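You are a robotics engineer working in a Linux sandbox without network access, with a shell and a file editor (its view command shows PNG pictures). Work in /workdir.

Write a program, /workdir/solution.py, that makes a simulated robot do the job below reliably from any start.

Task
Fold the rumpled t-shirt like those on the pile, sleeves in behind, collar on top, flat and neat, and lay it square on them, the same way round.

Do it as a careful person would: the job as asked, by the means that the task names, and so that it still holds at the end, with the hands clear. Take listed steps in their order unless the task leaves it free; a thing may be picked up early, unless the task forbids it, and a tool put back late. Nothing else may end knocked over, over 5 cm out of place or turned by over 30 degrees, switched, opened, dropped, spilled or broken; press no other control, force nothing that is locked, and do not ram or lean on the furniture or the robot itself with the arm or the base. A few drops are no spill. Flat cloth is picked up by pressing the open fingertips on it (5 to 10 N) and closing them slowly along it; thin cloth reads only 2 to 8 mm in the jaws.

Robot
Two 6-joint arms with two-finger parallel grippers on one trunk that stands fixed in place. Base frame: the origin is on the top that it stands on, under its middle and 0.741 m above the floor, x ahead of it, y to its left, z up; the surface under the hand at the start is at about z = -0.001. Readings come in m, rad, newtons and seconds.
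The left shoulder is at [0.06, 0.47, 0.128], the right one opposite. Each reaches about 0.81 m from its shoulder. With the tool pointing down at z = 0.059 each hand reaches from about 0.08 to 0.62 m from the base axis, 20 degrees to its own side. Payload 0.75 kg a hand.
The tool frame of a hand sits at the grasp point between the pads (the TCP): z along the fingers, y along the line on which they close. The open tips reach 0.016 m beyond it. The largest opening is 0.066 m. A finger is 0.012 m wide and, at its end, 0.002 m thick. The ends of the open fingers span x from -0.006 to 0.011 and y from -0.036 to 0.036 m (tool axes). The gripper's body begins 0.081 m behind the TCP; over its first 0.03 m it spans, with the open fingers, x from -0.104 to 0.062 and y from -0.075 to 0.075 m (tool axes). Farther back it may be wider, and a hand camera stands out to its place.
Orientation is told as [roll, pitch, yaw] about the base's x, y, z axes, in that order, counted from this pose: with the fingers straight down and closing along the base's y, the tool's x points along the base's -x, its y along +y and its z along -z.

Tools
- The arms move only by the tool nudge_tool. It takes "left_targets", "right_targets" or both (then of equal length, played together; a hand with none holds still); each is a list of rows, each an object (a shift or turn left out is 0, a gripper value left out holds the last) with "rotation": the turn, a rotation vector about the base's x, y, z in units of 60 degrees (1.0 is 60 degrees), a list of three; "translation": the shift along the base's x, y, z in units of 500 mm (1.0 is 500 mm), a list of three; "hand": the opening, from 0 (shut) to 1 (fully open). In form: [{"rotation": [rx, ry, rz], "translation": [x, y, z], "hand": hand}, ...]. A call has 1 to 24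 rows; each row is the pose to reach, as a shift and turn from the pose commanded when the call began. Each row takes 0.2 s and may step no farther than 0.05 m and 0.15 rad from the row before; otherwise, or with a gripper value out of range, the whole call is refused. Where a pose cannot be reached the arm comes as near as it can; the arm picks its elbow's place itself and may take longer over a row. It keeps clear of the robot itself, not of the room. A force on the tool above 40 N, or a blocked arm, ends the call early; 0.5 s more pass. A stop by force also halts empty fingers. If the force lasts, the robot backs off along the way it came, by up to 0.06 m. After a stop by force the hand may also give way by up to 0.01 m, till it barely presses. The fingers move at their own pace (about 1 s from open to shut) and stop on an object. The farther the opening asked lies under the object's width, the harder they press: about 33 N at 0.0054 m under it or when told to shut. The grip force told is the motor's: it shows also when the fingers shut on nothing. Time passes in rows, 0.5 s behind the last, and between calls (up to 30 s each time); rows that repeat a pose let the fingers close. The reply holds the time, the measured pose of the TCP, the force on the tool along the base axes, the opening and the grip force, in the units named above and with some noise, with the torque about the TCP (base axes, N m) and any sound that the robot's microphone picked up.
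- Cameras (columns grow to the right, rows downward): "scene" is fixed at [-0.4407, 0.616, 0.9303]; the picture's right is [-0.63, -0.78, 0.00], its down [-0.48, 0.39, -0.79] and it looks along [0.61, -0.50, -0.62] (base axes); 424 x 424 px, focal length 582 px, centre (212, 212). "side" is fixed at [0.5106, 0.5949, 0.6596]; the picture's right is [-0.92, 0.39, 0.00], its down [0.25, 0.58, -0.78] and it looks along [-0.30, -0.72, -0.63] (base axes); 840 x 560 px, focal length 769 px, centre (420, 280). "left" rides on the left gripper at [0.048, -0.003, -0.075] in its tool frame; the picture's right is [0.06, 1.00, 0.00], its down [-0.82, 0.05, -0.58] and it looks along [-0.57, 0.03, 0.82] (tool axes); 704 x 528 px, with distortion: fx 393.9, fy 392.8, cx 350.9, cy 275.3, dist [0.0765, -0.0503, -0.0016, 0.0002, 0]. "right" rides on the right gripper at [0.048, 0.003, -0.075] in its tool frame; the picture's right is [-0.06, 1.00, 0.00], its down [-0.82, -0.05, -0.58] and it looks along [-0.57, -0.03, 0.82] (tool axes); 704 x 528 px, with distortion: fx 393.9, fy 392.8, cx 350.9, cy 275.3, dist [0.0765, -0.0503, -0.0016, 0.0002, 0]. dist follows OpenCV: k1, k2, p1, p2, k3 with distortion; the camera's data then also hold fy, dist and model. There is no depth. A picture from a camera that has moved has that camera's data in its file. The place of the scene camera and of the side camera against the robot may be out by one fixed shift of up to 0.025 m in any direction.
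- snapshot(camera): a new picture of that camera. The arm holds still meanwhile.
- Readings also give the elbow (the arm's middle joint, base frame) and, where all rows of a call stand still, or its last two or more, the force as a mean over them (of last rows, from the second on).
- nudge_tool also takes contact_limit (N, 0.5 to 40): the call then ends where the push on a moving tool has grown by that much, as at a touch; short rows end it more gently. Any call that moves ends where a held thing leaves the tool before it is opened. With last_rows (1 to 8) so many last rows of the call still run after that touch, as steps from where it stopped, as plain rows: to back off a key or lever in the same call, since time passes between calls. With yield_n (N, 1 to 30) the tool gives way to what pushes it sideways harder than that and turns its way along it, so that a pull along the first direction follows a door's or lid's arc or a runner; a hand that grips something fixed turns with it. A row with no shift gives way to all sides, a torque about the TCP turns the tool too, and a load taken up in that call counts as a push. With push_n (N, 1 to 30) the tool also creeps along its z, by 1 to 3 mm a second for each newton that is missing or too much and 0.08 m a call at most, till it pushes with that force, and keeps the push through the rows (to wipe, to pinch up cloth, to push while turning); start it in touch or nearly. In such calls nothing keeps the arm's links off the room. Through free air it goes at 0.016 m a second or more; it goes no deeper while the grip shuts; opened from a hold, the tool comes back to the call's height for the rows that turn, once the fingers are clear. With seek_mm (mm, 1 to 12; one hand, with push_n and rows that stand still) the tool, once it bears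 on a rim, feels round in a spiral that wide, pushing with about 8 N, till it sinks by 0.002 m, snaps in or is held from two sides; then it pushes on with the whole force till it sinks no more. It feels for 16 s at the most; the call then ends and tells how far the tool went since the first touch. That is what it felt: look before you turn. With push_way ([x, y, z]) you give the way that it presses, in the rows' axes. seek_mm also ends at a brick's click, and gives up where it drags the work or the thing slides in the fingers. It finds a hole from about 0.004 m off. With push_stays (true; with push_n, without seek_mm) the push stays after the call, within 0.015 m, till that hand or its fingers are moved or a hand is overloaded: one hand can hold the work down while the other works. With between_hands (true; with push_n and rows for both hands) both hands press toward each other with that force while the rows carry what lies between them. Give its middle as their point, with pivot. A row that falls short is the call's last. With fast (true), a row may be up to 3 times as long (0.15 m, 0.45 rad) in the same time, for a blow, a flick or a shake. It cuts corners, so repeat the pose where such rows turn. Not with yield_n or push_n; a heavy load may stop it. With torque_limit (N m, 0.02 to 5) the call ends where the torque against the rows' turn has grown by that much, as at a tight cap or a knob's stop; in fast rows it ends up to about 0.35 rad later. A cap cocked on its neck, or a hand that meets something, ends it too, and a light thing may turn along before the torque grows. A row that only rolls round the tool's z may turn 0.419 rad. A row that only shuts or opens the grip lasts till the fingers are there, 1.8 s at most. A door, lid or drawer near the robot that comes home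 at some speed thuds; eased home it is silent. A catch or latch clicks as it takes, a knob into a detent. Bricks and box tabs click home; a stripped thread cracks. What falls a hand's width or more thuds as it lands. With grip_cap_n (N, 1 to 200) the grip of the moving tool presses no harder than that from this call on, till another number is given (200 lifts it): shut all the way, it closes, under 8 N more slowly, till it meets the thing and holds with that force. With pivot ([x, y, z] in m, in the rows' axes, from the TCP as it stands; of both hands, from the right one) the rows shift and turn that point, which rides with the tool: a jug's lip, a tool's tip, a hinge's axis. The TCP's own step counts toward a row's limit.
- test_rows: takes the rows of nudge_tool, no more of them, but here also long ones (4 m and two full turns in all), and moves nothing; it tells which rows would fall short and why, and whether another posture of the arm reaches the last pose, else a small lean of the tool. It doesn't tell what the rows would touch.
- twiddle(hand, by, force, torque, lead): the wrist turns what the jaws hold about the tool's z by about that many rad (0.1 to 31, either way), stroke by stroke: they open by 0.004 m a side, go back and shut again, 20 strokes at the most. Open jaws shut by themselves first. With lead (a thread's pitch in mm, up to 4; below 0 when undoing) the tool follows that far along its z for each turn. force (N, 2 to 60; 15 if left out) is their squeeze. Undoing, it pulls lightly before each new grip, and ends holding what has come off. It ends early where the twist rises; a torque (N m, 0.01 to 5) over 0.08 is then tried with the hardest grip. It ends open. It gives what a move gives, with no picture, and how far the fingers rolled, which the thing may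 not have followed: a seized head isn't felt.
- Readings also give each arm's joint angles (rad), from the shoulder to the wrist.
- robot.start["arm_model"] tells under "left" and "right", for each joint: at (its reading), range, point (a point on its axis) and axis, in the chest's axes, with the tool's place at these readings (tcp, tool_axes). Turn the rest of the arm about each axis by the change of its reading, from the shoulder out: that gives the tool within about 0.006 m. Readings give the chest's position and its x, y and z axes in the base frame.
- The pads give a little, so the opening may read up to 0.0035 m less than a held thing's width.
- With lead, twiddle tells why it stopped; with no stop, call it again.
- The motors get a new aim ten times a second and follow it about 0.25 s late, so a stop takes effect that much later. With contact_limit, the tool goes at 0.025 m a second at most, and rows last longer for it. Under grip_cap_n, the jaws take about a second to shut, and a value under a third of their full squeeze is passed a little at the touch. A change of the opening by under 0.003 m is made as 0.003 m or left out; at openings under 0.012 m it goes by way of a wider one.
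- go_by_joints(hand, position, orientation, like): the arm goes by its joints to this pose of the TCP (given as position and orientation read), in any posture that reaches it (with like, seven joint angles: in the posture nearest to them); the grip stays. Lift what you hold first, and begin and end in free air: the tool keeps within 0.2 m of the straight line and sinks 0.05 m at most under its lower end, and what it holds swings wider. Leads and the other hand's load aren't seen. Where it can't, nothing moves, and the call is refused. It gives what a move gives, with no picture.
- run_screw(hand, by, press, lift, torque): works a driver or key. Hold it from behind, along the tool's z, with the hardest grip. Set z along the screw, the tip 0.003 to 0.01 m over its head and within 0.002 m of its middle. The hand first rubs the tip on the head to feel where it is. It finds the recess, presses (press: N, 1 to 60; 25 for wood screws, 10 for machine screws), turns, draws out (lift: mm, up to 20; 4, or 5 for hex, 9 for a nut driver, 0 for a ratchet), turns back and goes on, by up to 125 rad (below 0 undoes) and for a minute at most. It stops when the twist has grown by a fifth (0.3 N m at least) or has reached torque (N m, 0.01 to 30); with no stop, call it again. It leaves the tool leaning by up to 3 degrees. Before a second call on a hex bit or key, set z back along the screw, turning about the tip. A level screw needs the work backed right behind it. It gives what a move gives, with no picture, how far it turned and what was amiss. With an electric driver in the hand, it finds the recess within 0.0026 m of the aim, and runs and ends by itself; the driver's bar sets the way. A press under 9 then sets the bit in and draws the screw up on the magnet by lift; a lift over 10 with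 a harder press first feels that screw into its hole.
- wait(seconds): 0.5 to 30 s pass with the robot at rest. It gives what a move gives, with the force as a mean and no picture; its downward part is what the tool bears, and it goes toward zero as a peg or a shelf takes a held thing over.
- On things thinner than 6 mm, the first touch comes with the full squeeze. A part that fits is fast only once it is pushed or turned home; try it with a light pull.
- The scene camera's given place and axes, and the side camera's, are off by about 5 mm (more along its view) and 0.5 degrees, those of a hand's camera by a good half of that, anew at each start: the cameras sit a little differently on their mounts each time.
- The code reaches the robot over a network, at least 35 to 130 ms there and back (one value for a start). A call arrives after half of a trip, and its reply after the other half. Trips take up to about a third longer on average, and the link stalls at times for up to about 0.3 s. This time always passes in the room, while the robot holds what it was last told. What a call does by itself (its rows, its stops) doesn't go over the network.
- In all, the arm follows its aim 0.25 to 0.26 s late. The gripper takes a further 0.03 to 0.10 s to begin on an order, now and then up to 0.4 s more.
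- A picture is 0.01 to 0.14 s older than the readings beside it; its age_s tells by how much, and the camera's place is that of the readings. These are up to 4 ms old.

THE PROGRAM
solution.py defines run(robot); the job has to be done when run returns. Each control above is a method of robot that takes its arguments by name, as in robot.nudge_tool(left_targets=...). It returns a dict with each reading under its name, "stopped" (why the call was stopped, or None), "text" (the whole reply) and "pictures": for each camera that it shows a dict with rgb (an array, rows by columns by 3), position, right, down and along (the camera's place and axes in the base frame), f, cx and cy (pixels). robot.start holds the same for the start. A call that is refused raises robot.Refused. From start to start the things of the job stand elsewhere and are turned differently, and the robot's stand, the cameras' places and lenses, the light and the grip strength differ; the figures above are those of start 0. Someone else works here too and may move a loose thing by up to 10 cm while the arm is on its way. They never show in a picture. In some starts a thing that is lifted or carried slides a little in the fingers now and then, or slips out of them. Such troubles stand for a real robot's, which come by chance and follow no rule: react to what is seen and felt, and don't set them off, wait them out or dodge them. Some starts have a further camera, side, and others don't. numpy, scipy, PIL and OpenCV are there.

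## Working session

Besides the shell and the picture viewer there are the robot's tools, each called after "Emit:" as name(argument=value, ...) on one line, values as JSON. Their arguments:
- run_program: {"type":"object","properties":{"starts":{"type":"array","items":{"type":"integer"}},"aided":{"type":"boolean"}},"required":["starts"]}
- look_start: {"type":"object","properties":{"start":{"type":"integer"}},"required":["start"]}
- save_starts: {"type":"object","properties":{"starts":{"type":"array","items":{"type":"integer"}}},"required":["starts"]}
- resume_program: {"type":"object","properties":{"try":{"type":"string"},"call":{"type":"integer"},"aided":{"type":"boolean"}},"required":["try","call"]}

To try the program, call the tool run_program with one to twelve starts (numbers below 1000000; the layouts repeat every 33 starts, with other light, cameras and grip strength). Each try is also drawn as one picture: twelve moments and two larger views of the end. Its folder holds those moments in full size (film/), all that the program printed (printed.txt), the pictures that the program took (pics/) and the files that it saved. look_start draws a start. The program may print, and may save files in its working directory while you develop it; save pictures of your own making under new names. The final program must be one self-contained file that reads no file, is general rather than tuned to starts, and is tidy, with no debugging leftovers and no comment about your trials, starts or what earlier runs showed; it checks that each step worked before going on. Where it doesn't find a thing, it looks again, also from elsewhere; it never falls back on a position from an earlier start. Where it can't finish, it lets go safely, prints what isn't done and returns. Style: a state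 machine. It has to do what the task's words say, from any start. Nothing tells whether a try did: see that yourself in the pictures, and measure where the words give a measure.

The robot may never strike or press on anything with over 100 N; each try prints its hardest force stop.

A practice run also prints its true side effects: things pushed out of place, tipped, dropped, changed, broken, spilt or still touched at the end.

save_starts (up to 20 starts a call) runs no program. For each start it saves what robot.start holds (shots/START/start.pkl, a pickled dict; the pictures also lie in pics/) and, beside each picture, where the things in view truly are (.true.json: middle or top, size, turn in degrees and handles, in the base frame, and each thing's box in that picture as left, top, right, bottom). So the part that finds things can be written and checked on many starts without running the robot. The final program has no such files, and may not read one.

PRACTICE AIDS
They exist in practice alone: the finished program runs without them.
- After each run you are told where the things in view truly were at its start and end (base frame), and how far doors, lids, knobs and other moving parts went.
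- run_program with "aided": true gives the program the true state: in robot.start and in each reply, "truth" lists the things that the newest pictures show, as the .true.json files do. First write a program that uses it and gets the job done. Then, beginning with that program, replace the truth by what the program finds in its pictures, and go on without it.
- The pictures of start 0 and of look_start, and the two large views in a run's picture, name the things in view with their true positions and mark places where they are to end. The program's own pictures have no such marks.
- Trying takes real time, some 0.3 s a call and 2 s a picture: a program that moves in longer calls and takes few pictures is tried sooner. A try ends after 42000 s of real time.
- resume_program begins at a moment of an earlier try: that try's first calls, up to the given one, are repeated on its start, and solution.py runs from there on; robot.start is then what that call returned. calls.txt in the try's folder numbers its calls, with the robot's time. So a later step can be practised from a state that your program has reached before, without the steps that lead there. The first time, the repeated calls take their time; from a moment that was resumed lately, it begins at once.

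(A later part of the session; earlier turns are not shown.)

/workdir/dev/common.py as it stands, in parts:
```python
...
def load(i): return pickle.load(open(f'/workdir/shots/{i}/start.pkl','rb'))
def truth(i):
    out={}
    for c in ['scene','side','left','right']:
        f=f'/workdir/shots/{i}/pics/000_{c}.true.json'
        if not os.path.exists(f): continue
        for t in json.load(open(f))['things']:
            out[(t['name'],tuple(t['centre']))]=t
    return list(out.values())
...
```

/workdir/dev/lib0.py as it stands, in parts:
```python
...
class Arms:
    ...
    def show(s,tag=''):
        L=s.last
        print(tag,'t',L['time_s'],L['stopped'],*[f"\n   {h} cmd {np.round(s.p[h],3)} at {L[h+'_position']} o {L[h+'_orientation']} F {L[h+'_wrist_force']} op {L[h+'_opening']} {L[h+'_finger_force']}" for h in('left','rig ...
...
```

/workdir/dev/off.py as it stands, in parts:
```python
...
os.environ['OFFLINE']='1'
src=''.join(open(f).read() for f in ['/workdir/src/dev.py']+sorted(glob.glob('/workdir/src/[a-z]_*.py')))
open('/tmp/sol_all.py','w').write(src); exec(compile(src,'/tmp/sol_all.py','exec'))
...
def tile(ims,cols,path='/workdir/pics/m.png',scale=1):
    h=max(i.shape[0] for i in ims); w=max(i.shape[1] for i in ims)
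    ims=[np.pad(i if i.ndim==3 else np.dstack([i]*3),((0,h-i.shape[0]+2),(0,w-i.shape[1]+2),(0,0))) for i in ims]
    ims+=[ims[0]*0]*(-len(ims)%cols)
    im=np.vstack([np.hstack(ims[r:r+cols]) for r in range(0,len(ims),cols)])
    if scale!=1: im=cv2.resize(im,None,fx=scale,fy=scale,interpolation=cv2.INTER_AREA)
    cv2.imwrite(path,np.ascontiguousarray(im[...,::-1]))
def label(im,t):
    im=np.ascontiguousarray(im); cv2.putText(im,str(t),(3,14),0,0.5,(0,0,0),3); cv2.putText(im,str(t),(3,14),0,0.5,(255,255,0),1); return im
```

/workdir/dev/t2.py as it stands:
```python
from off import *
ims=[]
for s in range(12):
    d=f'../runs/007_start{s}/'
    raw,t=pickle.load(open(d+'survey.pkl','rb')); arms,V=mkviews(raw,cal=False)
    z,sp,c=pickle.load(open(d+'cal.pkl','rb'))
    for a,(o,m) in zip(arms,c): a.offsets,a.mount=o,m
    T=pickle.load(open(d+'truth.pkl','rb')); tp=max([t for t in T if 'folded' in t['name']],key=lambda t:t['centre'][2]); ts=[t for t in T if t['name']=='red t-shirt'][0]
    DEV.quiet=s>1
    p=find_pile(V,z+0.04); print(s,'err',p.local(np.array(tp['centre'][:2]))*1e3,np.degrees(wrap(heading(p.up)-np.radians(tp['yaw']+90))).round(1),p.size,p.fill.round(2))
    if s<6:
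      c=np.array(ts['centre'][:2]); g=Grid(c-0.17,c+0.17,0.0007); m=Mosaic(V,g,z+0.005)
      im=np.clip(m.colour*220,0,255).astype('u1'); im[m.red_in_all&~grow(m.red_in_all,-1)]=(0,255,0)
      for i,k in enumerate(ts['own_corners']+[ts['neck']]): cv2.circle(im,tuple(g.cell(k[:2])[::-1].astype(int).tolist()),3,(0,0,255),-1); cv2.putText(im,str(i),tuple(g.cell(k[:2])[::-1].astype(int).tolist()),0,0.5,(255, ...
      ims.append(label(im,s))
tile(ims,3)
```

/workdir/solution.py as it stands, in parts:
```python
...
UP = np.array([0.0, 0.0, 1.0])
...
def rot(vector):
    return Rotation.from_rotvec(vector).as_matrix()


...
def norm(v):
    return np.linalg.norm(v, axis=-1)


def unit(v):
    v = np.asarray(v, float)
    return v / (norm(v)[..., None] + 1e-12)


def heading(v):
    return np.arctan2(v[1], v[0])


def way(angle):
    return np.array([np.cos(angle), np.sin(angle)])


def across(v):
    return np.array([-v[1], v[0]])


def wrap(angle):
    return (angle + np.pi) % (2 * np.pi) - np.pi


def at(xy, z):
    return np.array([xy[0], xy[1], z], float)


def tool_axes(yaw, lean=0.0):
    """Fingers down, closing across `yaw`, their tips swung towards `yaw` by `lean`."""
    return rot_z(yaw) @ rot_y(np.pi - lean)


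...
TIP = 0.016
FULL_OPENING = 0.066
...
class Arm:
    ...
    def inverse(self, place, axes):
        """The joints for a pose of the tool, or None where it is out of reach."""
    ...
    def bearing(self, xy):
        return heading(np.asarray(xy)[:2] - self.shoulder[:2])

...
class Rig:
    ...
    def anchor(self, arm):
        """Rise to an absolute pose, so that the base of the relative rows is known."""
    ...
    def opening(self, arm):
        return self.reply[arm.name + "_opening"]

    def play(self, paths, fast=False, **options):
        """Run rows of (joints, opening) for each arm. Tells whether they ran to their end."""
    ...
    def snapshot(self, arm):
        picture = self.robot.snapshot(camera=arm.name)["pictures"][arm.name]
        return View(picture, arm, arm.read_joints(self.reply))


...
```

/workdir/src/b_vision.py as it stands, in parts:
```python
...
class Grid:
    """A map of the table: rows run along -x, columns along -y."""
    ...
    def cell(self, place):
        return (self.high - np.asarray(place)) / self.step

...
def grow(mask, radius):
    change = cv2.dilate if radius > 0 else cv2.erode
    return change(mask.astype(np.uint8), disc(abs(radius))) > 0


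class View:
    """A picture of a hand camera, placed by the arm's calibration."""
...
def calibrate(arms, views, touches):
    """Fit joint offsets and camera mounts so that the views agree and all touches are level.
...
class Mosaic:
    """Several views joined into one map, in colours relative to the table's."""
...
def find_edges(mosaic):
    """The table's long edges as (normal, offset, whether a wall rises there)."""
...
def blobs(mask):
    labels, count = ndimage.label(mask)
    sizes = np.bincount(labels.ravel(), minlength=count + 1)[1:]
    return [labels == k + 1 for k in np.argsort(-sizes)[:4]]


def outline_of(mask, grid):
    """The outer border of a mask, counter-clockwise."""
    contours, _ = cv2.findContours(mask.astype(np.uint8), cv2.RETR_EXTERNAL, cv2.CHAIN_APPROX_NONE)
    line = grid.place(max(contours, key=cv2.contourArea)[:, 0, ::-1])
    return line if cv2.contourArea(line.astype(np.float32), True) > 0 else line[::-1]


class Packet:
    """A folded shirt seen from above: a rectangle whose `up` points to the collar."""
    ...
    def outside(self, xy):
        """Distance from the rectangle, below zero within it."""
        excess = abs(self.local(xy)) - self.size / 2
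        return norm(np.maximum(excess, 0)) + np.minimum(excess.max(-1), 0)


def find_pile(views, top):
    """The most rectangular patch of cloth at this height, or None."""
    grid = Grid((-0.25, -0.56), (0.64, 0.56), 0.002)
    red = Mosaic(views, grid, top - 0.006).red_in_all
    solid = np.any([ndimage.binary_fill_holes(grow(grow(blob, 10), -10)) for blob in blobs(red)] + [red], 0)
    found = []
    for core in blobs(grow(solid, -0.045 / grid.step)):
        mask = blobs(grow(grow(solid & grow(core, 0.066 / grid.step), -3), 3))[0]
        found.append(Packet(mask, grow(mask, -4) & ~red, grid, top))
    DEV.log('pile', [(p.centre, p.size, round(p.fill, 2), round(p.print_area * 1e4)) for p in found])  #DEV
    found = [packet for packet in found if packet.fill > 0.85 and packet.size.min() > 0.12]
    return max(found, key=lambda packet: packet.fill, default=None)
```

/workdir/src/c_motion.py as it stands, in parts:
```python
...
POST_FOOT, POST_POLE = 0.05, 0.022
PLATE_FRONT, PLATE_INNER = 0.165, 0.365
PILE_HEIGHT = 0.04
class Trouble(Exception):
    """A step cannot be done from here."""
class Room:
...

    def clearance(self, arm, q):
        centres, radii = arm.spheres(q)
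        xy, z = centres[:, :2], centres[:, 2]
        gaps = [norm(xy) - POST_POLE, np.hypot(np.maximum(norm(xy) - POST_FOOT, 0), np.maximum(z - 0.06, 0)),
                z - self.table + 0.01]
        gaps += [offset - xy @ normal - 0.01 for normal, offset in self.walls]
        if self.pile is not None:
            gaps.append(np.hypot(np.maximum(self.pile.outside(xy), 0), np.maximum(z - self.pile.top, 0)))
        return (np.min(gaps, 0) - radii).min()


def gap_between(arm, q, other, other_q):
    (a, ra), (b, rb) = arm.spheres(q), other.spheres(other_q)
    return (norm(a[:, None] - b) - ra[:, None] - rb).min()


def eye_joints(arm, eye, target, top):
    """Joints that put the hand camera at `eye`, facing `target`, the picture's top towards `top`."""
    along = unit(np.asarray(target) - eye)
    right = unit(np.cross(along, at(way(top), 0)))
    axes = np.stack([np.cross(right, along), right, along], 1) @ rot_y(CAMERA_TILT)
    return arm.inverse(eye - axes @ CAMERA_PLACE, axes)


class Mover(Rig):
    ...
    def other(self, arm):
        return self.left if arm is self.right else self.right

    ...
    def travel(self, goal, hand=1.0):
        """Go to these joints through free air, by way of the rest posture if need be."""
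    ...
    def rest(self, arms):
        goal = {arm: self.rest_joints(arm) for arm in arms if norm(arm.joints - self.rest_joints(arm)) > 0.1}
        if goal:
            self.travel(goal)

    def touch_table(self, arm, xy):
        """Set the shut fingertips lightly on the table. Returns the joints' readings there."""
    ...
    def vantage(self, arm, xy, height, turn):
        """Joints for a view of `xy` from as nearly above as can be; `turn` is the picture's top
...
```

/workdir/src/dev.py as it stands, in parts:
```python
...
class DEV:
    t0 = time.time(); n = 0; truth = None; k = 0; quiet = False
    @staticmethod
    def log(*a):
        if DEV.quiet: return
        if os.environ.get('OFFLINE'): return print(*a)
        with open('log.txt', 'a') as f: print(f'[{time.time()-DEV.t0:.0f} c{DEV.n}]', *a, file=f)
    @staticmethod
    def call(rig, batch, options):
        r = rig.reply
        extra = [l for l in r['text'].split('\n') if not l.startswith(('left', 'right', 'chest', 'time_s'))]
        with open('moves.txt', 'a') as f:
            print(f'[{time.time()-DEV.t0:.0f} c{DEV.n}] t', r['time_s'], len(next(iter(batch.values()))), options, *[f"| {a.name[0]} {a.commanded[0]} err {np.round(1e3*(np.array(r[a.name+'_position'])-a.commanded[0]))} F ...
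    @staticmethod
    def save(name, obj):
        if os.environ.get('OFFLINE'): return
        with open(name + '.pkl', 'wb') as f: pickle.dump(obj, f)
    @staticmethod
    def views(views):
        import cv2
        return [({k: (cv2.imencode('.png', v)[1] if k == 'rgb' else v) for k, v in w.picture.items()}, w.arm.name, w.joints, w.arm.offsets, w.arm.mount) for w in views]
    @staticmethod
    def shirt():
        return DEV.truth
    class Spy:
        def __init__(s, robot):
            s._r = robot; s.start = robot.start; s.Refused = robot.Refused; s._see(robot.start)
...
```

View /workdir/pics/m.png

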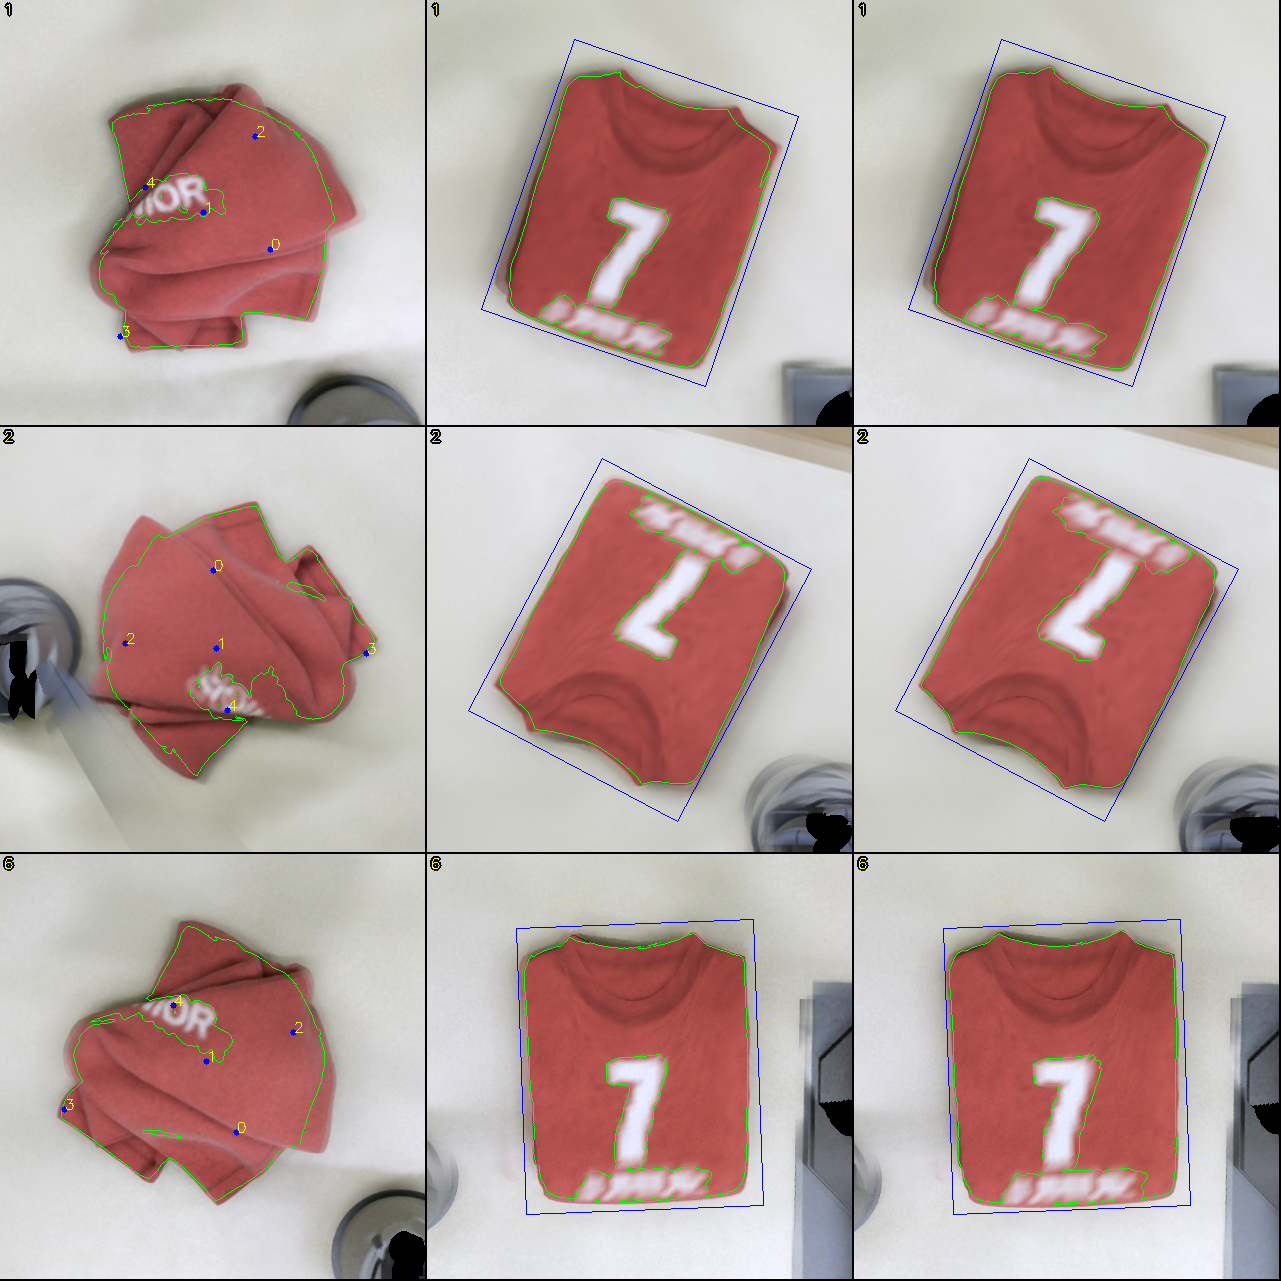

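```bash
cd /workdir
python3 - <<'EOF'
s=open('src/b_vision.py').read()
s=s.replace("    red = Mosaic(views, grid, top - 0.006).red_in_all\n","    red = Mosaic(views, grid, top - 0.008).red\n").replace("packet.fill > 0.85","packet.fill > 0.8")
open('src/b_vision.py','w').write(s)
EOF
cat > src/d_hands.py <<'EOF'
# ---------------------------------------------------------------- pinching and carrying

HOVER = 0.075
PRESS_DEPTH = 0.008
THINNEST_GRIP = 0.0008


class Hold:
    """A pinch and the way that it is carried.

    `closing` is the heading of the line on which the fingers close. `track` has rows of the
    fingertips' x, y, height over the table and their turn about the vertical."""

    def __init__(self, xy, closing, track, opening=0.032, slack=1.0):
        self.xy, self.closing, self.track = np.asarray(xy, float), closing, np.asarray(track, float)
        self.opening, self.slack = opening, slack


class Reach:
    """One arm's postures for a hold."""

    def __init__(self, arm, hold, yaw, room):
        self.arm, self.hold, self.room = arm, hold, room
        self.path, self.cost = [], np.inf
        tip = at(hold.xy, room.table)
        outward = np.sign(np.cos(yaw - arm.bearing(hold.xy)))
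        for lean in np.arange(0, 0.85, 0.1):
            self.axes = tool_axes(yaw, outward * lean)
            self.hover, self.press = (self.joints(tip + z * UP, self.axes) for z in (HOVER, -PRESS_DEPTH))
            if self.hover is not None and self.press is not None:
                break
        else:
            return
        cost = lean
        for x, y, z, turn in hold.track:
            tip = np.array([x, y, z + room.table])
            hinge = at(-across(way(arm.bearing(tip))), 0)
            for lean in np.arange(max(lean - 0.24, 0), 2.0, 0.08):
                q = self.joints(tip, rot(lean * hinge) @ tool_axes(yaw + turn))
                if q is not None:
                    break
            if q is None or abs(q - (self.path or [self.press])[-1]).max() > 1.5:
                return
            self.path.append(q)
        self.clearance = min(room.clearance(arm, q) for q in [self.hover, self.press] + self.path)
        if self.clearance > 0:
            self.cost = cost + 20 * max(0.02 - self.clearance, 0) + 0.05 * abs(self.press[5])

    def joints(self, tip, axes):
        place = tip - axes @ [0.0025, 0, TIP] + 0.0085 * abs(axes[2, 0]) * UP
        q = self.arm.inverse(place, axes)
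        return q if q is not None and q[2] > 0.7 else None


class Hands(Mover):
    """Pinches cloth and carries it along planned tracks."""

    def reaches(self, arm, hold):
        found = []
        for twist in (0, 0.5, -0.5, 1.0, -1.0):
            for flip in (0, np.pi):
                reach = Reach(arm, hold, hold.closing + np.pi / 2 + twist * hold.slack + flip, self.room)
                reach.cost += 0.8 * abs(twist)
                if np.isfinite(reach.cost):
                    found.append(reach)
        return sorted(found, key=lambda reach: reach.cost)

    def plan(self, holds):
        """The best reaches for one or two holds, or None."""
        options = [[self.reaches(arm, hold) for arm in self.arms] for hold in holds]
        if len(holds) == 1:
            plans = [[reach] for reaches in options[0] for reach in reaches]
        else:
            plans = [[a, b] for k in (0, 1) for a in options[0][k] for b in options[1][1 - k]]
        for plan in sorted(plans, key=lambda plan: sum(reach.cost for reach in plan)):
            a, b = plan[0], plan[-1]
            if a is b or all(gap_between(a.arm, qa, b.arm, qb) > 0.004
                             for qa, qb in zip([a.hover, a.press] + a.path, [b.hover, b.press] + b.path)):
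                return plan
        return None

    def pinch(self, plan):
        """Press the fingertips on the cloth and shut them. Tells whether every hand has cloth."""
        arms = [reach.arm for reach in plan]
        self.rest([arm for arm in self.arms if arm not in arms])
        self.travel({r.arm: r.hover for r in plan}, hand=plan[0].hold.opening / FULL_OPENING)
        self.play({r.arm: [(r.hover + f * (r.press - r.hover), r.arm.hand) for f in (0.45, 0.75, 0.9, 1)] for r in plan})
        DEV.shots(self, arms)  #DEV
        self.play({r.arm: [(r.press, 0.0)] for r in plan})
        DEV.shots(self, arms)  #DEV
        return self.holding(arms)

    def holding(self, arms):
        return all(self.opening(arm) > THINNEST_GRIP for arm in arms)

    def carry(self, plan):
        """Follow the tracks. Tells whether the cloth is still held at their end."""
        arrived = self.play({r.arm: [(q, 0.0) for q in r.path] for r in plan})
        return arrived and self.holding([r.arm for r in plan])

    def let_go(self, arms, opening=0.02):
        hand = opening / FULL_OPENING
        paths = {}
        for arm in arms:
            place, axes = arm.pose
            paths[arm] = [(arm.joints, hand)]
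            for rise in (0.015, 0.04, 0.08):
                q = arm.inverse(place + rise * unit(UP - axes[:, 2]), axes)
                paths[arm].append((paths[arm][-1][0] if q is None else q, hand))
        self.play(paths)


def spaced(corners, step=0.04):
    """Rows along a polyline of tracks' states (any array shape); the first corner is left out."""
    corners, rows = np.asarray(corners, float), []
    for a, b in zip(corners, corners[1:]):
        count = int(np.ceil(max(norm((b - a)[..., :3]).max() / step, abs((b - a)[..., 3]).max() / 0.14, 0.1)))
        rows += [a + k / count * (b - a) for k in range(1, count + 1)]
    return np.array(rows)


EOF
cat > src/e_look.py <<'EOF'
# ---------------------------------------------------------------- looking

# Camera place, spot faced and heading of the picture's top, for the left arm; mirrored for the right.
OVERVIEW = (((0.25, 0.25, 0.50), (0.22, 0.20), -2.1), ((0.12, 0.20, 0.48), (0.00, 0.20), -2.27),
            ((0.33, 0.17, 0.48), (0.40, 0.15), -1.57), ((0.27, 0.25, 0.47), (0.40, 0.22), -0.17))
WORK_AREA = ((-0.45, -0.7), (0.8, 0.7))


class Eyes(Hands):
    """Takes and joins the hand cameras' pictures."""

    def overview(self):
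        views = []
        for eye, spot, top in OVERVIEW:
            self.travel({arm: eye_joints(arm, np.multiply(eye, [1, arm.side, 1]), at(spot, 0) * [1, arm.side, 1],
                                         top * arm.side) for arm in self.arms})
            views += [self.snapshot(arm) for arm in self.arms]
        self.rest(self.arms)
        return views

    def views_of(self, arm, wishes):
        """Pictures for rows of (spot, camera height, turn of the picture)."""
        self.rest([self.other(arm)])
        views = []
        for xy, height, turn in wishes:
            q = self.vantage(arm, xy, height, turn * arm.side)
            if q is not None:
                self.travel({arm: q})
                views.append(self.snapshot(arm))
        return views

    def map_room(self, views):
        mosaic = Mosaic(views, Grid(*WORK_AREA, 0.004), self.room.table)
        edges = find_edges(mosaic)
        self.room.edges = [(normal, offset) for normal, offset, _ in edges]
        self.room.walls = [(normal, offset) for normal, offset, wall in edges if wall]
        points = mosaic.grid.points()
        return points[grow(mosaic.red, -2) & (self.room.on_table(points) > 0) & (abs(points[..., 1]) < 0.55)]

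    def survey(self):
        """Find the table and the pile, and calibrate the arms on what lies there."""
        for arm in self.arms:
            self.anchor(arm)
        self.rest(self.arms)
        views = self.overview()
        cloth = self.map_room(views)
        if len(cloth) < 500:
            raise Trouble("no shirts are to be seen")
        middles = cloth[[cloth[:, 1].argmax(), cloth[:, 1].argmin()]]
        for _ in range(10):
            nearest = norm(cloth[:, None] - middles).argmin(1)
            middles = np.array([cloth[nearest == k].mean(0) for k in (0, 1)])
        for arm, (own, far) in zip(self.arms, (middles, middles[::-1])):
            views += self.views_of(arm, [(own, 0.3, -2.0), (far, 0.4, -0.7), (far, 0.36, 1.0),
                                         (own, 0.4, 0.6), (own, 0.3, 2.0)])
        calibrate(self.arms, views, [])
        touches = []
        for arm in self.arms[::-1]:
            self.rest([self.other(arm)])
            spots = Grid((-0.2, -0.3), (0.4, 0.3), 0.02).points().reshape(-1, 2)
            spots = spots[(abs(norm(spots - arm.shoulder[:2]) - 0.4) < 0.16) & (self.room.free(spots) > 0.04)]
            bare = np.array([norm(cloth[::5] - spot).min() for spot in spots])
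            for spot in spots[np.argsort(0.1 * norm(spots - [0.27, 0]) - np.minimum(bare, 0.07))]:
                q = arm.inverse(at(spot, 0.02), tool_axes(arm.bearing(spot)))
                if q is not None and self.room.clearance(arm, q) > 0.03:
                    touches.append((arm, self.touch_table(arm, spot)))
                    break
        self.rest(self.arms)
        self.room.table = calibrate(self.arms, views, touches)[0]
        self.map_room(views)
        self.room.pile = find_pile(views, self.room.table + PILE_HEIGHT)
        return views


EOF
python3 - <<'EOF'
s=open('/workdir/src/c_motion.py').read()
s=s.replace('''    def clearance(self, arm, q):
''','''    def on_table(self, xy):
        return np.min([offset - xy @ normal for normal, offset in self.edges], 0)

    def off_plates(self, xy):
        excess = np.stack([abs(xy[..., 0]) - PLATE_FRONT, PLATE_INNER - abs(xy[..., 1])], -1)
        return norm(np.maximum(excess, 0)) + np.minimum(excess.max(-1), 0)

    def free(self, xy):
        """How far places on the table are from its edges and from all that stands on it."""
        gaps = [self.on_table(xy), self.off_plates(xy), norm(xy) - POST_FOOT]
        return np.min(gaps + ([self.pile.outside(xy)] if self.pile else []), 0)

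    def clearance(self, arm, q):
''').replace("0.165, 0.365","0.168, 0.36")
open('/workdir/src/c_motion.py','w').write(s)
s=open('/workdir/src/dev.py').read()
s=s.replace('''    @staticmethod
    def shirt():''','''    @staticmethod
    def shots(rig, arms):
        for a in arms: rig.robot.snapshot(camera=a if isinstance(a, str) else a.name)
    @staticmethod
    def mark(rig, tag, views=None, **more):
        DEV.k += 1
        st = dict(n=DEV.n, tag=tag, room=rig.room.__dict__ | {'pile': rig.room.pile and rig.room.pile.__dict__}, arms=[a.__dict__ for a in rig.arms], reply={k: v for k, v in rig.reply.items() if k != 'pictures'}, truth=DEV.truth, views=views and DEV.views(views), **more)
        DEV.save(f'st{DEV.k:02d}', st); DEV.log('MARK', DEV.k, tag, 't', rig.reply['time_s'])
    @staticmethod
    def restore(rig, st):
        rig.room.__dict__.update(st['room']); p = Packet.__new__(Packet); p.__dict__.update(st['room']['pile']); rig.room.pile = p
        for a, d in zip(rig.arms, st['arms']): a.__dict__.update(d)
        rig.reply = st['reply']; DEV.truth = st['truth']
        import cv2
        return [View(dict(p, rgb=cv2.imdecode(p['rgb'], 1)), rig.arms[n == 'right'], q) for p, n, q, _, _ in st['views'] or []]
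    @staticmethod
    def shirt():''')
open('/workdir/src/dev.py','w').write(s)
EOF
cat >> dev/off.py <<'EOF'
def loadst(f,cls=None):
    st=pickle.load(open(f,'rb'))
    class R: start=st['reply']
    E=(cls or Eyes)(R); V=DEV.restore(E,st); return E,V,st
def px(g,p): return tuple(np.round(g.cell(np.asarray(p)[:2])[::-1]).astype(int).tolist())
def draw_truth(im,g,ts):
    if ts:
        for i,k in zip('CDABN',ts['own_corners']+[ts['neck']]): cv2.circle(im,px(g,k),2,(0,0,255),-1); cv2.putText(im,i,px(g,k),0,0.45,(0,0,160))
EOF
cat > dev/show.py <<'EOF'
from off import *
# show.py cols halfsize pixels files...
cols,half,n=int(sys.argv[1]),float(sys.argv[2]),int(sys.argv[3]); ims=[]
for f in sys.argv[4:]:
    E,V,st=loadst(f)
    if not V: continue
    g=Grid(*WORK_AREA,0.006); m=Mosaic(V,g,E.room.table); P=g.points(); k=m.red&(E.room.pile.outside(P)>0.03); k=blobs(k)[0] if k.any() else k
    h=0.004
    if k.sum()<200: c=E.room.pile.centre; h=0.05
    else: c=(P[k].max(0)+P[k].min(0))/2
    g=Grid(c-half,c+half,2*half/n); m=Mosaic(V,g,E.room.table+h); im=np.clip(m.colour*220,0,255).astype('u1'); draw_truth(im,g,st['truth'])
    ims.append(label(im,f.split('runs/')[-1].replace('_start',' s').replace('.pkl','')+' '+st['tag']))
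tile(ims,cols)
EOF
cat > dev/e5.py <<'EOF'
def look(E,c,tag):
    c=np.array(c); V=[]
    for a in E.arms:
        V+=E.views_of(a,[(c+[0.08,0.12*a.side],0.46,-0.6),(c+[-0.08,0.12*a.side],0.46,-0.6)])
    E.rest(E.arms); DEV.mark(E,tag,V); return V
def do(E,holds):
    plan=E.plan(holds)
    if plan is None: DEV.log('no plan'); raise Trouble('no plan')
    DEV.log('pinch',E.pinch(plan)); DEV.log('carry',E.carry(plan)); DEV.shots(E,['side']); E.let_go([r.arm for r in plan])
def pair(a,b,states):
    S=spaced(states); out=[]
    for s in (1,-1):
        out.append(np.array([[*(np.array([x,y])+s*w/2*way(t)),z,t-states[0][3]] for x,y,z,t,w in S]))
    return out
def run(robot):
    robot=DEV.Spy(robot); E=Eyes(robot); V=E.survey(); DEV.mark(E,'survey',V)
    T=DEV.truth; c=np.array(T['centre'][:2]); k=np.array(T['own_corners'][3][:2])
    g=Grid(c-0.2,c+0.2,0.002); L=outline_of(blobs(Mosaic(V,g,E.room.table+0.004).red_in_all)[0],g)
    d=unit(k-c); L=L[norm(L-k)<0.03]; k=L[(L@d).argmax()]; p=k-0.01*d
    X=0.47 if E.room.pile.centre[0]>0.2 else 0.4
    t=wrap(np.pi/2-heading(d))
    do(E,[Hold(p,heading(d)+np.pi/2,spaced([[*p,0,0],[*(p-0.03*d),0.15,0],[0.33,0.1,0.55,t],[X,-0.12,0.5,t],[X,0.25,0.1,t],[X,0.33,0.015,t]]))])
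    look(E,[X-0.03,0.08],'strip')
    K=np.array(DEV.truth['own_corners'])[:,:2]; i=norm(K-K[3]).argmax(); d=unit(K[3]-K[i]); a,b=K[3]-0.018*d,K[i]+0.018*d
    m=(a+b)/2; w=norm(a-b); t=heading(d); DEV.log('far',i,w)
    tr=pair(a,b,[[*m,0,t,w],[*m,0.1,t,w],[0.2,0.12,0.42,np.pi/2,w],[0.16,0.12,0.36,np.pi/2,w],[0.42,0.1,0.08,np.pi/2,w],[0.48,0.1,0.015,np.pi/2,w]])
    do(E,[Hold(a,t+np.pi/2,tr[0]),Hold(b,t+np.pi/2,tr[1])])
    look(E,[0.33,0.1],'diag')
EOF
cat src/dev.py src/[a-z]_*.py dev/e5.py > solution.py; cd dev; python3 t2.py | grep err
```

```text
0 err [3.366 2.125] -1.0 [0.182 0.218] 0.93
1 err [0.91  3.894] 0.4 [0.18  0.213] 0.94
2 err [-2.211  4.386] 1.0 [0.18  0.215] 0.92
3 err [-2.539 -1.557] -0.3 [0.184 0.22 ] 0.93
4 err [-1.997  1.434] 0.8 [0.178 0.212] 0.93
5 err [-1.11  2.72] 0.4 [0.18  0.216] 0.93
6 err [-1.582  0.562] 0.0 [0.18 0.21] 0.89
7 err [-5.951 -3.522] -0.8 [0.181 0.216] 0.93
8 err [-2.257 -2.537] 0.2 [0.181 0.216] 0.93
9 err [-1.975  5.788] 0.3 [0.18  0.216] 0.93
10 err [1.    3.679] 0.5 [0.181 0.217] 0.93
11 err [-2.592  2.615] 0.5 [0.184 0.219] 0.93
```

Emit:
run_program(starts=[0,6,8,22,27,32], aided=true)

```text
start 0: the program ran to its end; ended at 188 s after 96 calls; force stops 1, the hardest at 43 N; side effects: none; picture: runs/008_start0/film.png
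truly, at the start (base frame, m): red t-shirt middle [0.285, 0.187, 0.021], its own corners (two of the hem, then the upper outer ends) [[0.239, 0.157, 0.002], [0.288, 0.194, 0.001], [0.327, 0.131, 0.0], [0.225, 0.295, 0.001]], the middle of its top edge [0.325, 0.229, 0.001], 21% lying open; folded red t-shirt middle [0.16, -0.212, 0.03], turned -112.0 degrees; folded red t-shirt middle [0.17, -0.215, 0.009], turned -115.0 degrees
truly, at the end (base frame, m): red t-shirt middle [0.37, 0.052, 0.007], its own corners (two of the hem, then the upper outer ends) [[0.179, 0.187, 0.002], [0.186, -0.1, 0.01], [0.432, -0.095, 0.0], [0.479, 0.293, 0.005]], the middle of its top edge [0.382, 0.055, 0.001], 68% lying open; folded red t-shirt middle [0.16, -0.212, 0.03], turned -112.0 degrees; folded red t-shirt middle [0.17, -0.215, 0.009], turned -115.0 degrees

start 6: the program ran to its end; ended at 181 s after 96 calls; force stops 1, the hardest at 42 N; side effects: none; picture: runs/008_start6/film.png
truly, at the start (base frame, m): red t-shirt middle [0.157, 0.155, 0.021], its own corners (two of the hem, then the upper outer ends) [[0.104, 0.136, 0.002], [0.161, 0.16, 0.001], [0.184, 0.09, 0.0], [0.123, 0.273, 0.001]], the middle of its top edge [0.206, 0.186, 0.001], 22% lying open; folded red t-shirt middle [0.105, -0.216, 0.03], turned -88.0 degrees; folded red t-shirt middle [0.118, -0.207, 0.009], turned -90.0 degrees
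truly, at the end (base frame, m): red t-shirt middle [0.385, 0.059, 0.007], its own corners (two of the hem, then the upper outer ends) [[0.188, 0.201, 0.001], [0.2, -0.105, 0.008], [0.449, -0.14, 0.0], [0.468, 0.306, 0.0]], the middle of its top edge [0.388, 0.066, 0.001], 69% lying open; folded red t-shirt middle [0.105, -0.216, 0.03], turned -88.0 degrees; folded red t-shirt middle [0.118, -0.207, 0.009], turned -90.0 degrees

start 8: the program ran to its end; ended at 185 s after 96 calls; force stops 0; side effects: none; picture: runs/008_start8/film.png
truly, at the start (base frame, m): red t-shirt middle [0.175, 0.022, 0.018], its own corners (two of the hem, then the upper outer ends) [[0.119, 0.021, -0.001], [0.181, 0.026, -0.002], [0.18, -0.048, -0.003], [0.18, 0.145, -0.002]], the middle of its top edge [0.231, 0.036, -0.002], 22% lying open; folded red t-shirt middle [0.075, -0.239, 0.027], turned -107.0 degrees; folded red t-shirt middle [0.085, -0.242, 0.006], turned -110.0 degrees
truly, at the end (base frame, m): red t-shirt middle [0.406, 0.063, 0.009], its own corners (two of the hem, then the upper outer ends) [[0.292, 0.074, 0.0], [0.438, -0.128, 0.005], [0.411, -0.139, -0.003], [0.472, 0.328, 0.007]], the middle of its top edge [0.349, 0.105, -0.001], 44% lying open; folded red t-shirt middle [0.075, -0.239, 0.027], turned -107.0 degrees; folded red t-shirt middle [0.085, -0.242, 0.006], turned -110.0 degrees

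start 22: the program ran to its end; ended at 182 s after 94 calls; force stops 0; side effects: none; picture: runs/008_start22/film.png
truly, at the start (base frame, m): red t-shirt middle [0.241, 0.08, 0.016], its own corners (two of the hem, then the upper outer ends) [[0.205, 0.038, -0.003], [0.242, 0.087, -0.005], [0.296, 0.038, -0.005], [0.152, 0.166, -0.005]], the middle of its top edge [0.267, 0.132, -0.004], 22% lying open; folded red t-shirt middle [0.131, -0.26, 0.025], turned -108.0 degrees; folded red t-shirt middle [0.14, -0.257, 0.004], turned -110.0 degrees
truly, at the end (base frame, m): red t-shirt middle [0.385, 0.058, 0.006], its own corners (two of the hem, then the upper outer ends) [[0.212, 0.112, -0.002], [0.296, -0.067, 0.006], [0.347, -0.11, -0.005], [0.477, 0.301, 0.003]], the middle of its top edge [0.34, 0.129, -0.004], 52% lying open; folded red t-shirt middle [0.131, -0.26, 0.025], turned -108.0 degrees; folded red t-shirt middle [0.14, -0.257, 0.004], turned -110.0 degrees

start 27: the program crashed; ended at 94 s after 52 calls; force stops 0; side effects: none; picture: runs/008_start27/film.png
truly, at the start (base frame, m): red t-shirt middle [0.204, 0.09, 0.012], its own corners (two of the hem, then the upper outer ends) [[0.152, 0.071, -0.006], [0.208, 0.096, -0.008], [0.232, 0.026, -0.008], [0.167, 0.208, -0.008]], the middle of its top edge [0.252, 0.122, -0.008], 22% lying open; folded red t-shirt middle [0.201, -0.237, 0.022], turned -112.0 degrees; folded red t-shirt middle [0.211, -0.242, 0.001], turned -114.0 degrees
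truly, at the end (base frame, m): red t-shirt middle [0.204, 0.09, 0.012], its own corners (two of the hem, then the upper outer ends) [[0.152, 0.071, -0.006], [0.208, 0.096, -0.008], [0.232, 0.026, -0.008], [0.167, 0.208, -0.008]], the middle of its top edge [0.252, 0.122, -0.008], 22% lying open; folded red t-shirt middle [0.201, -0.237, 0.022], turned -112.0 degrees; folded red t-shirt middle [0.211, -0.242, 0.001], turned -114.0 degrees
Traceback (most recent call last):
  File "solution.py", line 907, in run
    do(E,[Hold(p,heading(d)+np.pi/2,spaced([[*p,0,0],[*(p-0.03*d),0.15,0],[0.33,0.1,0.55,t],[X,-0.12,0.5,t],[X,0.25,0.1,t],[X,0.33,0.015,t]]))])
    ~~^^^^^^^^^^^^^^^^^^^^^^^^^^^^^^^^^^^^^^^^^^^^^^^^^^^^^^^^^^^^^^^^^^^^^^^^^^^^^^^^^^^^^^^^^^^^^^^^^^^^^^^^^^^^^^^^^^^^^^^^^^^^^^^^^^^^^^^^^^
  File "solution.py", line 893, in do
    if plan is None: DEV.log('no plan'); raise Trouble('no plan')
                                         ^^^^^^^^^^^^^^^^^^^^^^^^
<run_path>.Trouble: no plan

start 32: the program ran to its end; ended at 175 s after 96 calls; force stops 2, the hardest at 48 N; side effects: none; picture: runs/008_start32/film.png
truly, at the start (base frame, m): red t-shirt middle [0.178, 0.188, 0.016], its own corners (two of the hem, then the upper outer ends) [[0.124, 0.177, -0.003], [0.184, 0.192, -0.004], [0.195, 0.12, -0.005], [0.163, 0.31, -0.004]], the middle of its top edge [0.231, 0.211, -0.004], 22% lying open; folded red t-shirt middle [0.174, -0.252, 0.025], turned -67.0 degrees; folded red t-shirt middle [0.182, -0.238, 0.004], turned -70.0 degrees
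truly, at the end (base frame, m): red t-shirt middle [0.343, 0.101, 0.003], its own corners (two of the hem, then the upper outer ends) [[0.163, 0.269, 0.003], [0.164, -0.018, -0.004], [0.472, -0.113, 0.002], [0.478, 0.307, -0.001]], the middle of its top edge [0.394, 0.101, -0.004], 74% lying open; folded red t-shirt middle [0.174, -0.252, 0.025], turned -67.0 degrees; folded red t-shirt middle [0.182, -0.238, 0.004], turned -70.0 degrees
```

```bash
cd /workdir; grep -v cal runs/008*/log.txt | cut -c9-200; tail -32 runs/008_start6/moves.txt | grep -v 'op 1.00' | cut -c1-260; cd dev; python3 show.py 4 0.33 440 ../runs/008*/st0[23].pkl
```

```text
_start0/log.txt:[100 c52] pile [(array([ 0.156, -0.214]), array([0.181, 0.217]), np.float64(0.93), 40), (array([0.292, 0.188]), array([0.197, 0.201]), np.float64(0.7), 10)]
_start0/log.txt:[100 c52] MARK 1 survey t 95.6
_start0/log.txt:[129 c57] pinch True
_start0/log.txt:[244 c60] carry True
_start0/log.txt:[273 c73] MARK 2 strip t 141.5
_start0/log.txt:[273 c73] far 2 0.354483034202604
_start0/log.txt:[340 c80] pinch True
_start0/log.txt:[413 c82] carry True
_start0/log.txt:[444 c96] MARK 3 diag t 188.0
_start22/log.txt:[96 c50] pile [(array([ 0.133, -0.258]), array([0.183, 0.218]), np.float64(0.93), 41), (array([0.238, 0.088]), array([0.197, 0.199]), np.float64(0.69), 9)]
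_start22/log.txt:[97 c50] MARK 1 survey t 92.8
_start22/log.txt:[134 c55] pinch True
_start22/log.txt:[244 c58] carry True
_start22/log.txt:[270 c71] MARK 2 strip t 139.0
_start22/log.txt:[270 c71] far 1 0.36873818698026506
_start22/log.txt:[364 c78] pinch True
_start22/log.txt:[422 c80] carry True
_start22/log.txt:[456 c94] MARK 3 diag t 181.8
_start27/log.txt:[88 c52] pile [(array([ 0.201, -0.233]), array([0.182, 0.217]), np.float64(0.93), 39), (array([0.198, 0.099]), array([0.196, 0.199]), np.float64(0.7), 8)]
_start27/log.txt:[88 c52] MARK 1 survey t 94.1
_start27/log.txt:[88 c52] no plan
_start32/log.txt:[97 c52] pile [(array([ 0.168, -0.255]), array([0.181, 0.217]), np.float64(0.93), 38), (array([0.181, 0.19 ]), array([0.194, 0.201]), np.float64(0.71), 9)]
_start32/log.txt:[98 c52] MARK 1 survey t 90.0
_start32/log.txt:[127 c57] pinch True
_start32/log.txt:[233 c60] carry True
_start32/log.txt:[259 c73] MARK 2 strip t 135.1
_start32/log.txt:[259 c73] far 2 0.3740256089564066
_start32/log.txt:[283 c80] pinch True
_start32/log.txt:[341 c82] carry True
_start32/log.txt:[379 c96] MARK 3 diag t 175.3
_start6/log.txt:[101 c52] pile [(array([ 0.104, -0.214]), array([0.182, 0.213]), np.float64(0.88), 25), (array([0.16 , 0.163]), array([0.196, 0.199]), np.float64(0.69), 9)]
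_start6/log.txt:[101 c52] MARK 1 survey t 94.9
_start6/log.txt:[132 c57] pinch True
_start6/log.txt:[254 c60] carry True
_start6/log.txt:[281 c73] MARK 2 strip t 141.4
_start6/log.txt:[281 c73] far 2 0.37767257583754815
_start6/log.txt:[322 c80] pinch True
_start6/log.txt:[391 c82] carry True
_start6/log.txt:[421 c96] MARK 3 diag t 180.9
_start8/log.txt:[95 c52] pile [(array([ 0.078, -0.238]), array([0.181, 0.216]), np.float64(0.93), 39), (array([0.181, 0.029]), array([0.196, 0.204]), np.float64(0.7), 9)]
_start8/log.txt:[96 c52] MARK 1 survey t 94.3
_start8/log.txt:[164 c57] pinch True
_start8/log.txt:[258 c60] carry True
_start8/log.txt:[289 c73] MARK 2 strip t 145.2
_start8/log.txt:[289 c73] far 1 0.4212143917245738
_start8/log.txt:[323 c80] pinch True
_start8/log.txt:[387 c82] carry True
_start8/log.txt:[428 c96] MARK 3 diag t 184.6
[86 c48] t 86.2 3 {} | l [0.26  0.009 0.032] err [-2.  0. -4.] F [0.4, -1.8, 2.1] op 0.00 0.0 18.6
[89 c49] t 90.0 16 {'push_n': 4} | l [0.26  0.009 0.032] err [ -1.   0. -16.] F [1.4, -2.0, 7.0] op 0.00 0.0 18.7
[90 c50] t 91.2 3 {} | l [0.259 0.008 0.134] err [ -3.   3. -36.] F [0.0, 0.6, -4.9] op 0.00 0.0 18.1
[105 c53] t 102.2 7 {} | l [0.114 0.271 0.088] err [0. 1. 1.] F [1.5, -1.3, 3.5] op 0.48 0.0319 0.1
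[115 c54] t 103.9 4 {} | l [0.116 0.273 0.006] err [ 1. -6. 11.] F [-0.2, 1.2, 2.0] op 0.48 0.0321 0.1 stops so far: 1, the hardest at 42 N stopped in row 4 (left hand): the force on the tool passed its limit at 42 N (the readings are from after the stop); the
[131 c56] t 105.3 1 {} | l [0.116 0.273 0.006] err [  3. -10.  10.] F [-3.7, 6.3, 33.6] op 0.00 0.0055 7.1 stops so far: 1, the hardest at 42 N
[194 c58] t 111.0 24 {} | l [0.347 0.043 0.54 ] err [  2.  -4. -11.] F [-4.0, 5.3, -8.0] op 0.00 0.0031 24.3 stops so far: 1, the hardest at 42 N
[237 c59] t 116.4 24 {} | l [0.396 0.148 0.229] err [  2.  -5. -13.] F [11.1, -10.6, 4.8] op 0.00 0.0029 23.4 stops so far: 1, the hardest at 42 N
[254 c60] t 118.4 7 {} | l [0.391 0.332 0.03 ] err [ 2. -5.  1.] F [0.7, -1.0, 2.4] op 0.00 0.0029 23.9 stops so far: 1, the hardest at 42 N
[265 c62] t 120.1 4 {} | l [0.391 0.331 0.109] err [ -4.  -1. -12.] F [-1.0, 1.1, -4.2] op 0.30 0.0199 0.1 stops so far: 1, the hardest at 42 N
[283 c74] t 144.2 10 {} | l [0.394 0.315 0.089] err [-5.  2. -5.] F [-7.0, 3.0, -1.2] op 0.48 0.0321 0.1 | r [ 0.449 -0.053  0.09 ] err [  1.  -3. -12.] F [-13.2, -11.4, -1.4] op 0.48 0.0319 0.0 stops so far: 1, the hardest at 42 N
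[290 c75] t 145.6 4 {} | l [0.394 0.316 0.007] err [ 3. -3. 11.] F [0.1, 1.2, 23.6] op 0.48 0.0328 2.1 | r [ 0.449 -0.053  0.007] err [ 6.  3. 13.] F [3.7, 3.2, 18.6] op 0.48 0.0326 2.0 stops so far: 1, the hardest at 42 N
[318 c78] t 147.8 1 {} | l [0.394 0.316 0.007] err [ 3. -7. 11.] F [-4.6, 0.4, 20.8] op 0.00 0.0039 24.0 | r [ 0.449 -0.053  0.007] err [ 2.  6. 13.] F [-7.8, -7.2, 15.3] op 0.00 0.0034 24.0 stops so far: 1, the hardest at 42 N
[370 c81] t 153.5 24 {} | l [0.255 0.301 0.261] err [-1. -3.  0.] F [1.4, -0.3, 3.8] op 0.00 0.0038 23.5 | r [ 0.26  -0.068  0.262] err [ 1.  2. -2.] F [0.9, 2.3, 3.2] op 0.00 0.0031 23.8 stops so far: 1, the hardest at 42 N
[391 c82] t 156.1 9 {} | l [0.472 0.292 0.03 ] err [-5. -1. -6.] F [-9.2, 3.4, 1.4] op 0.00 0.0038 23.6 | r [ 0.477 -0.079  0.029] err [-1.  0. -8.] F [-13.0, -10.1, 3.2] op 0.00 0.0031 24.0 stops so far: 1, the hardest at 42 N
[404 c84] t 157.8 4 {} | l [0.472 0.291 0.11 ] err [ -3.  -2. -17.] F [-1.1, -0.4, -3.5] op 0.30 0.0197 0.0 | r [ 0.477 -0.078  0.109] err [  1.   1. -14.] F [-12.3, -11.9, -3.0] op 0.30 0.0202 0.1 stops so far: 1, the hardest at 42 N
```

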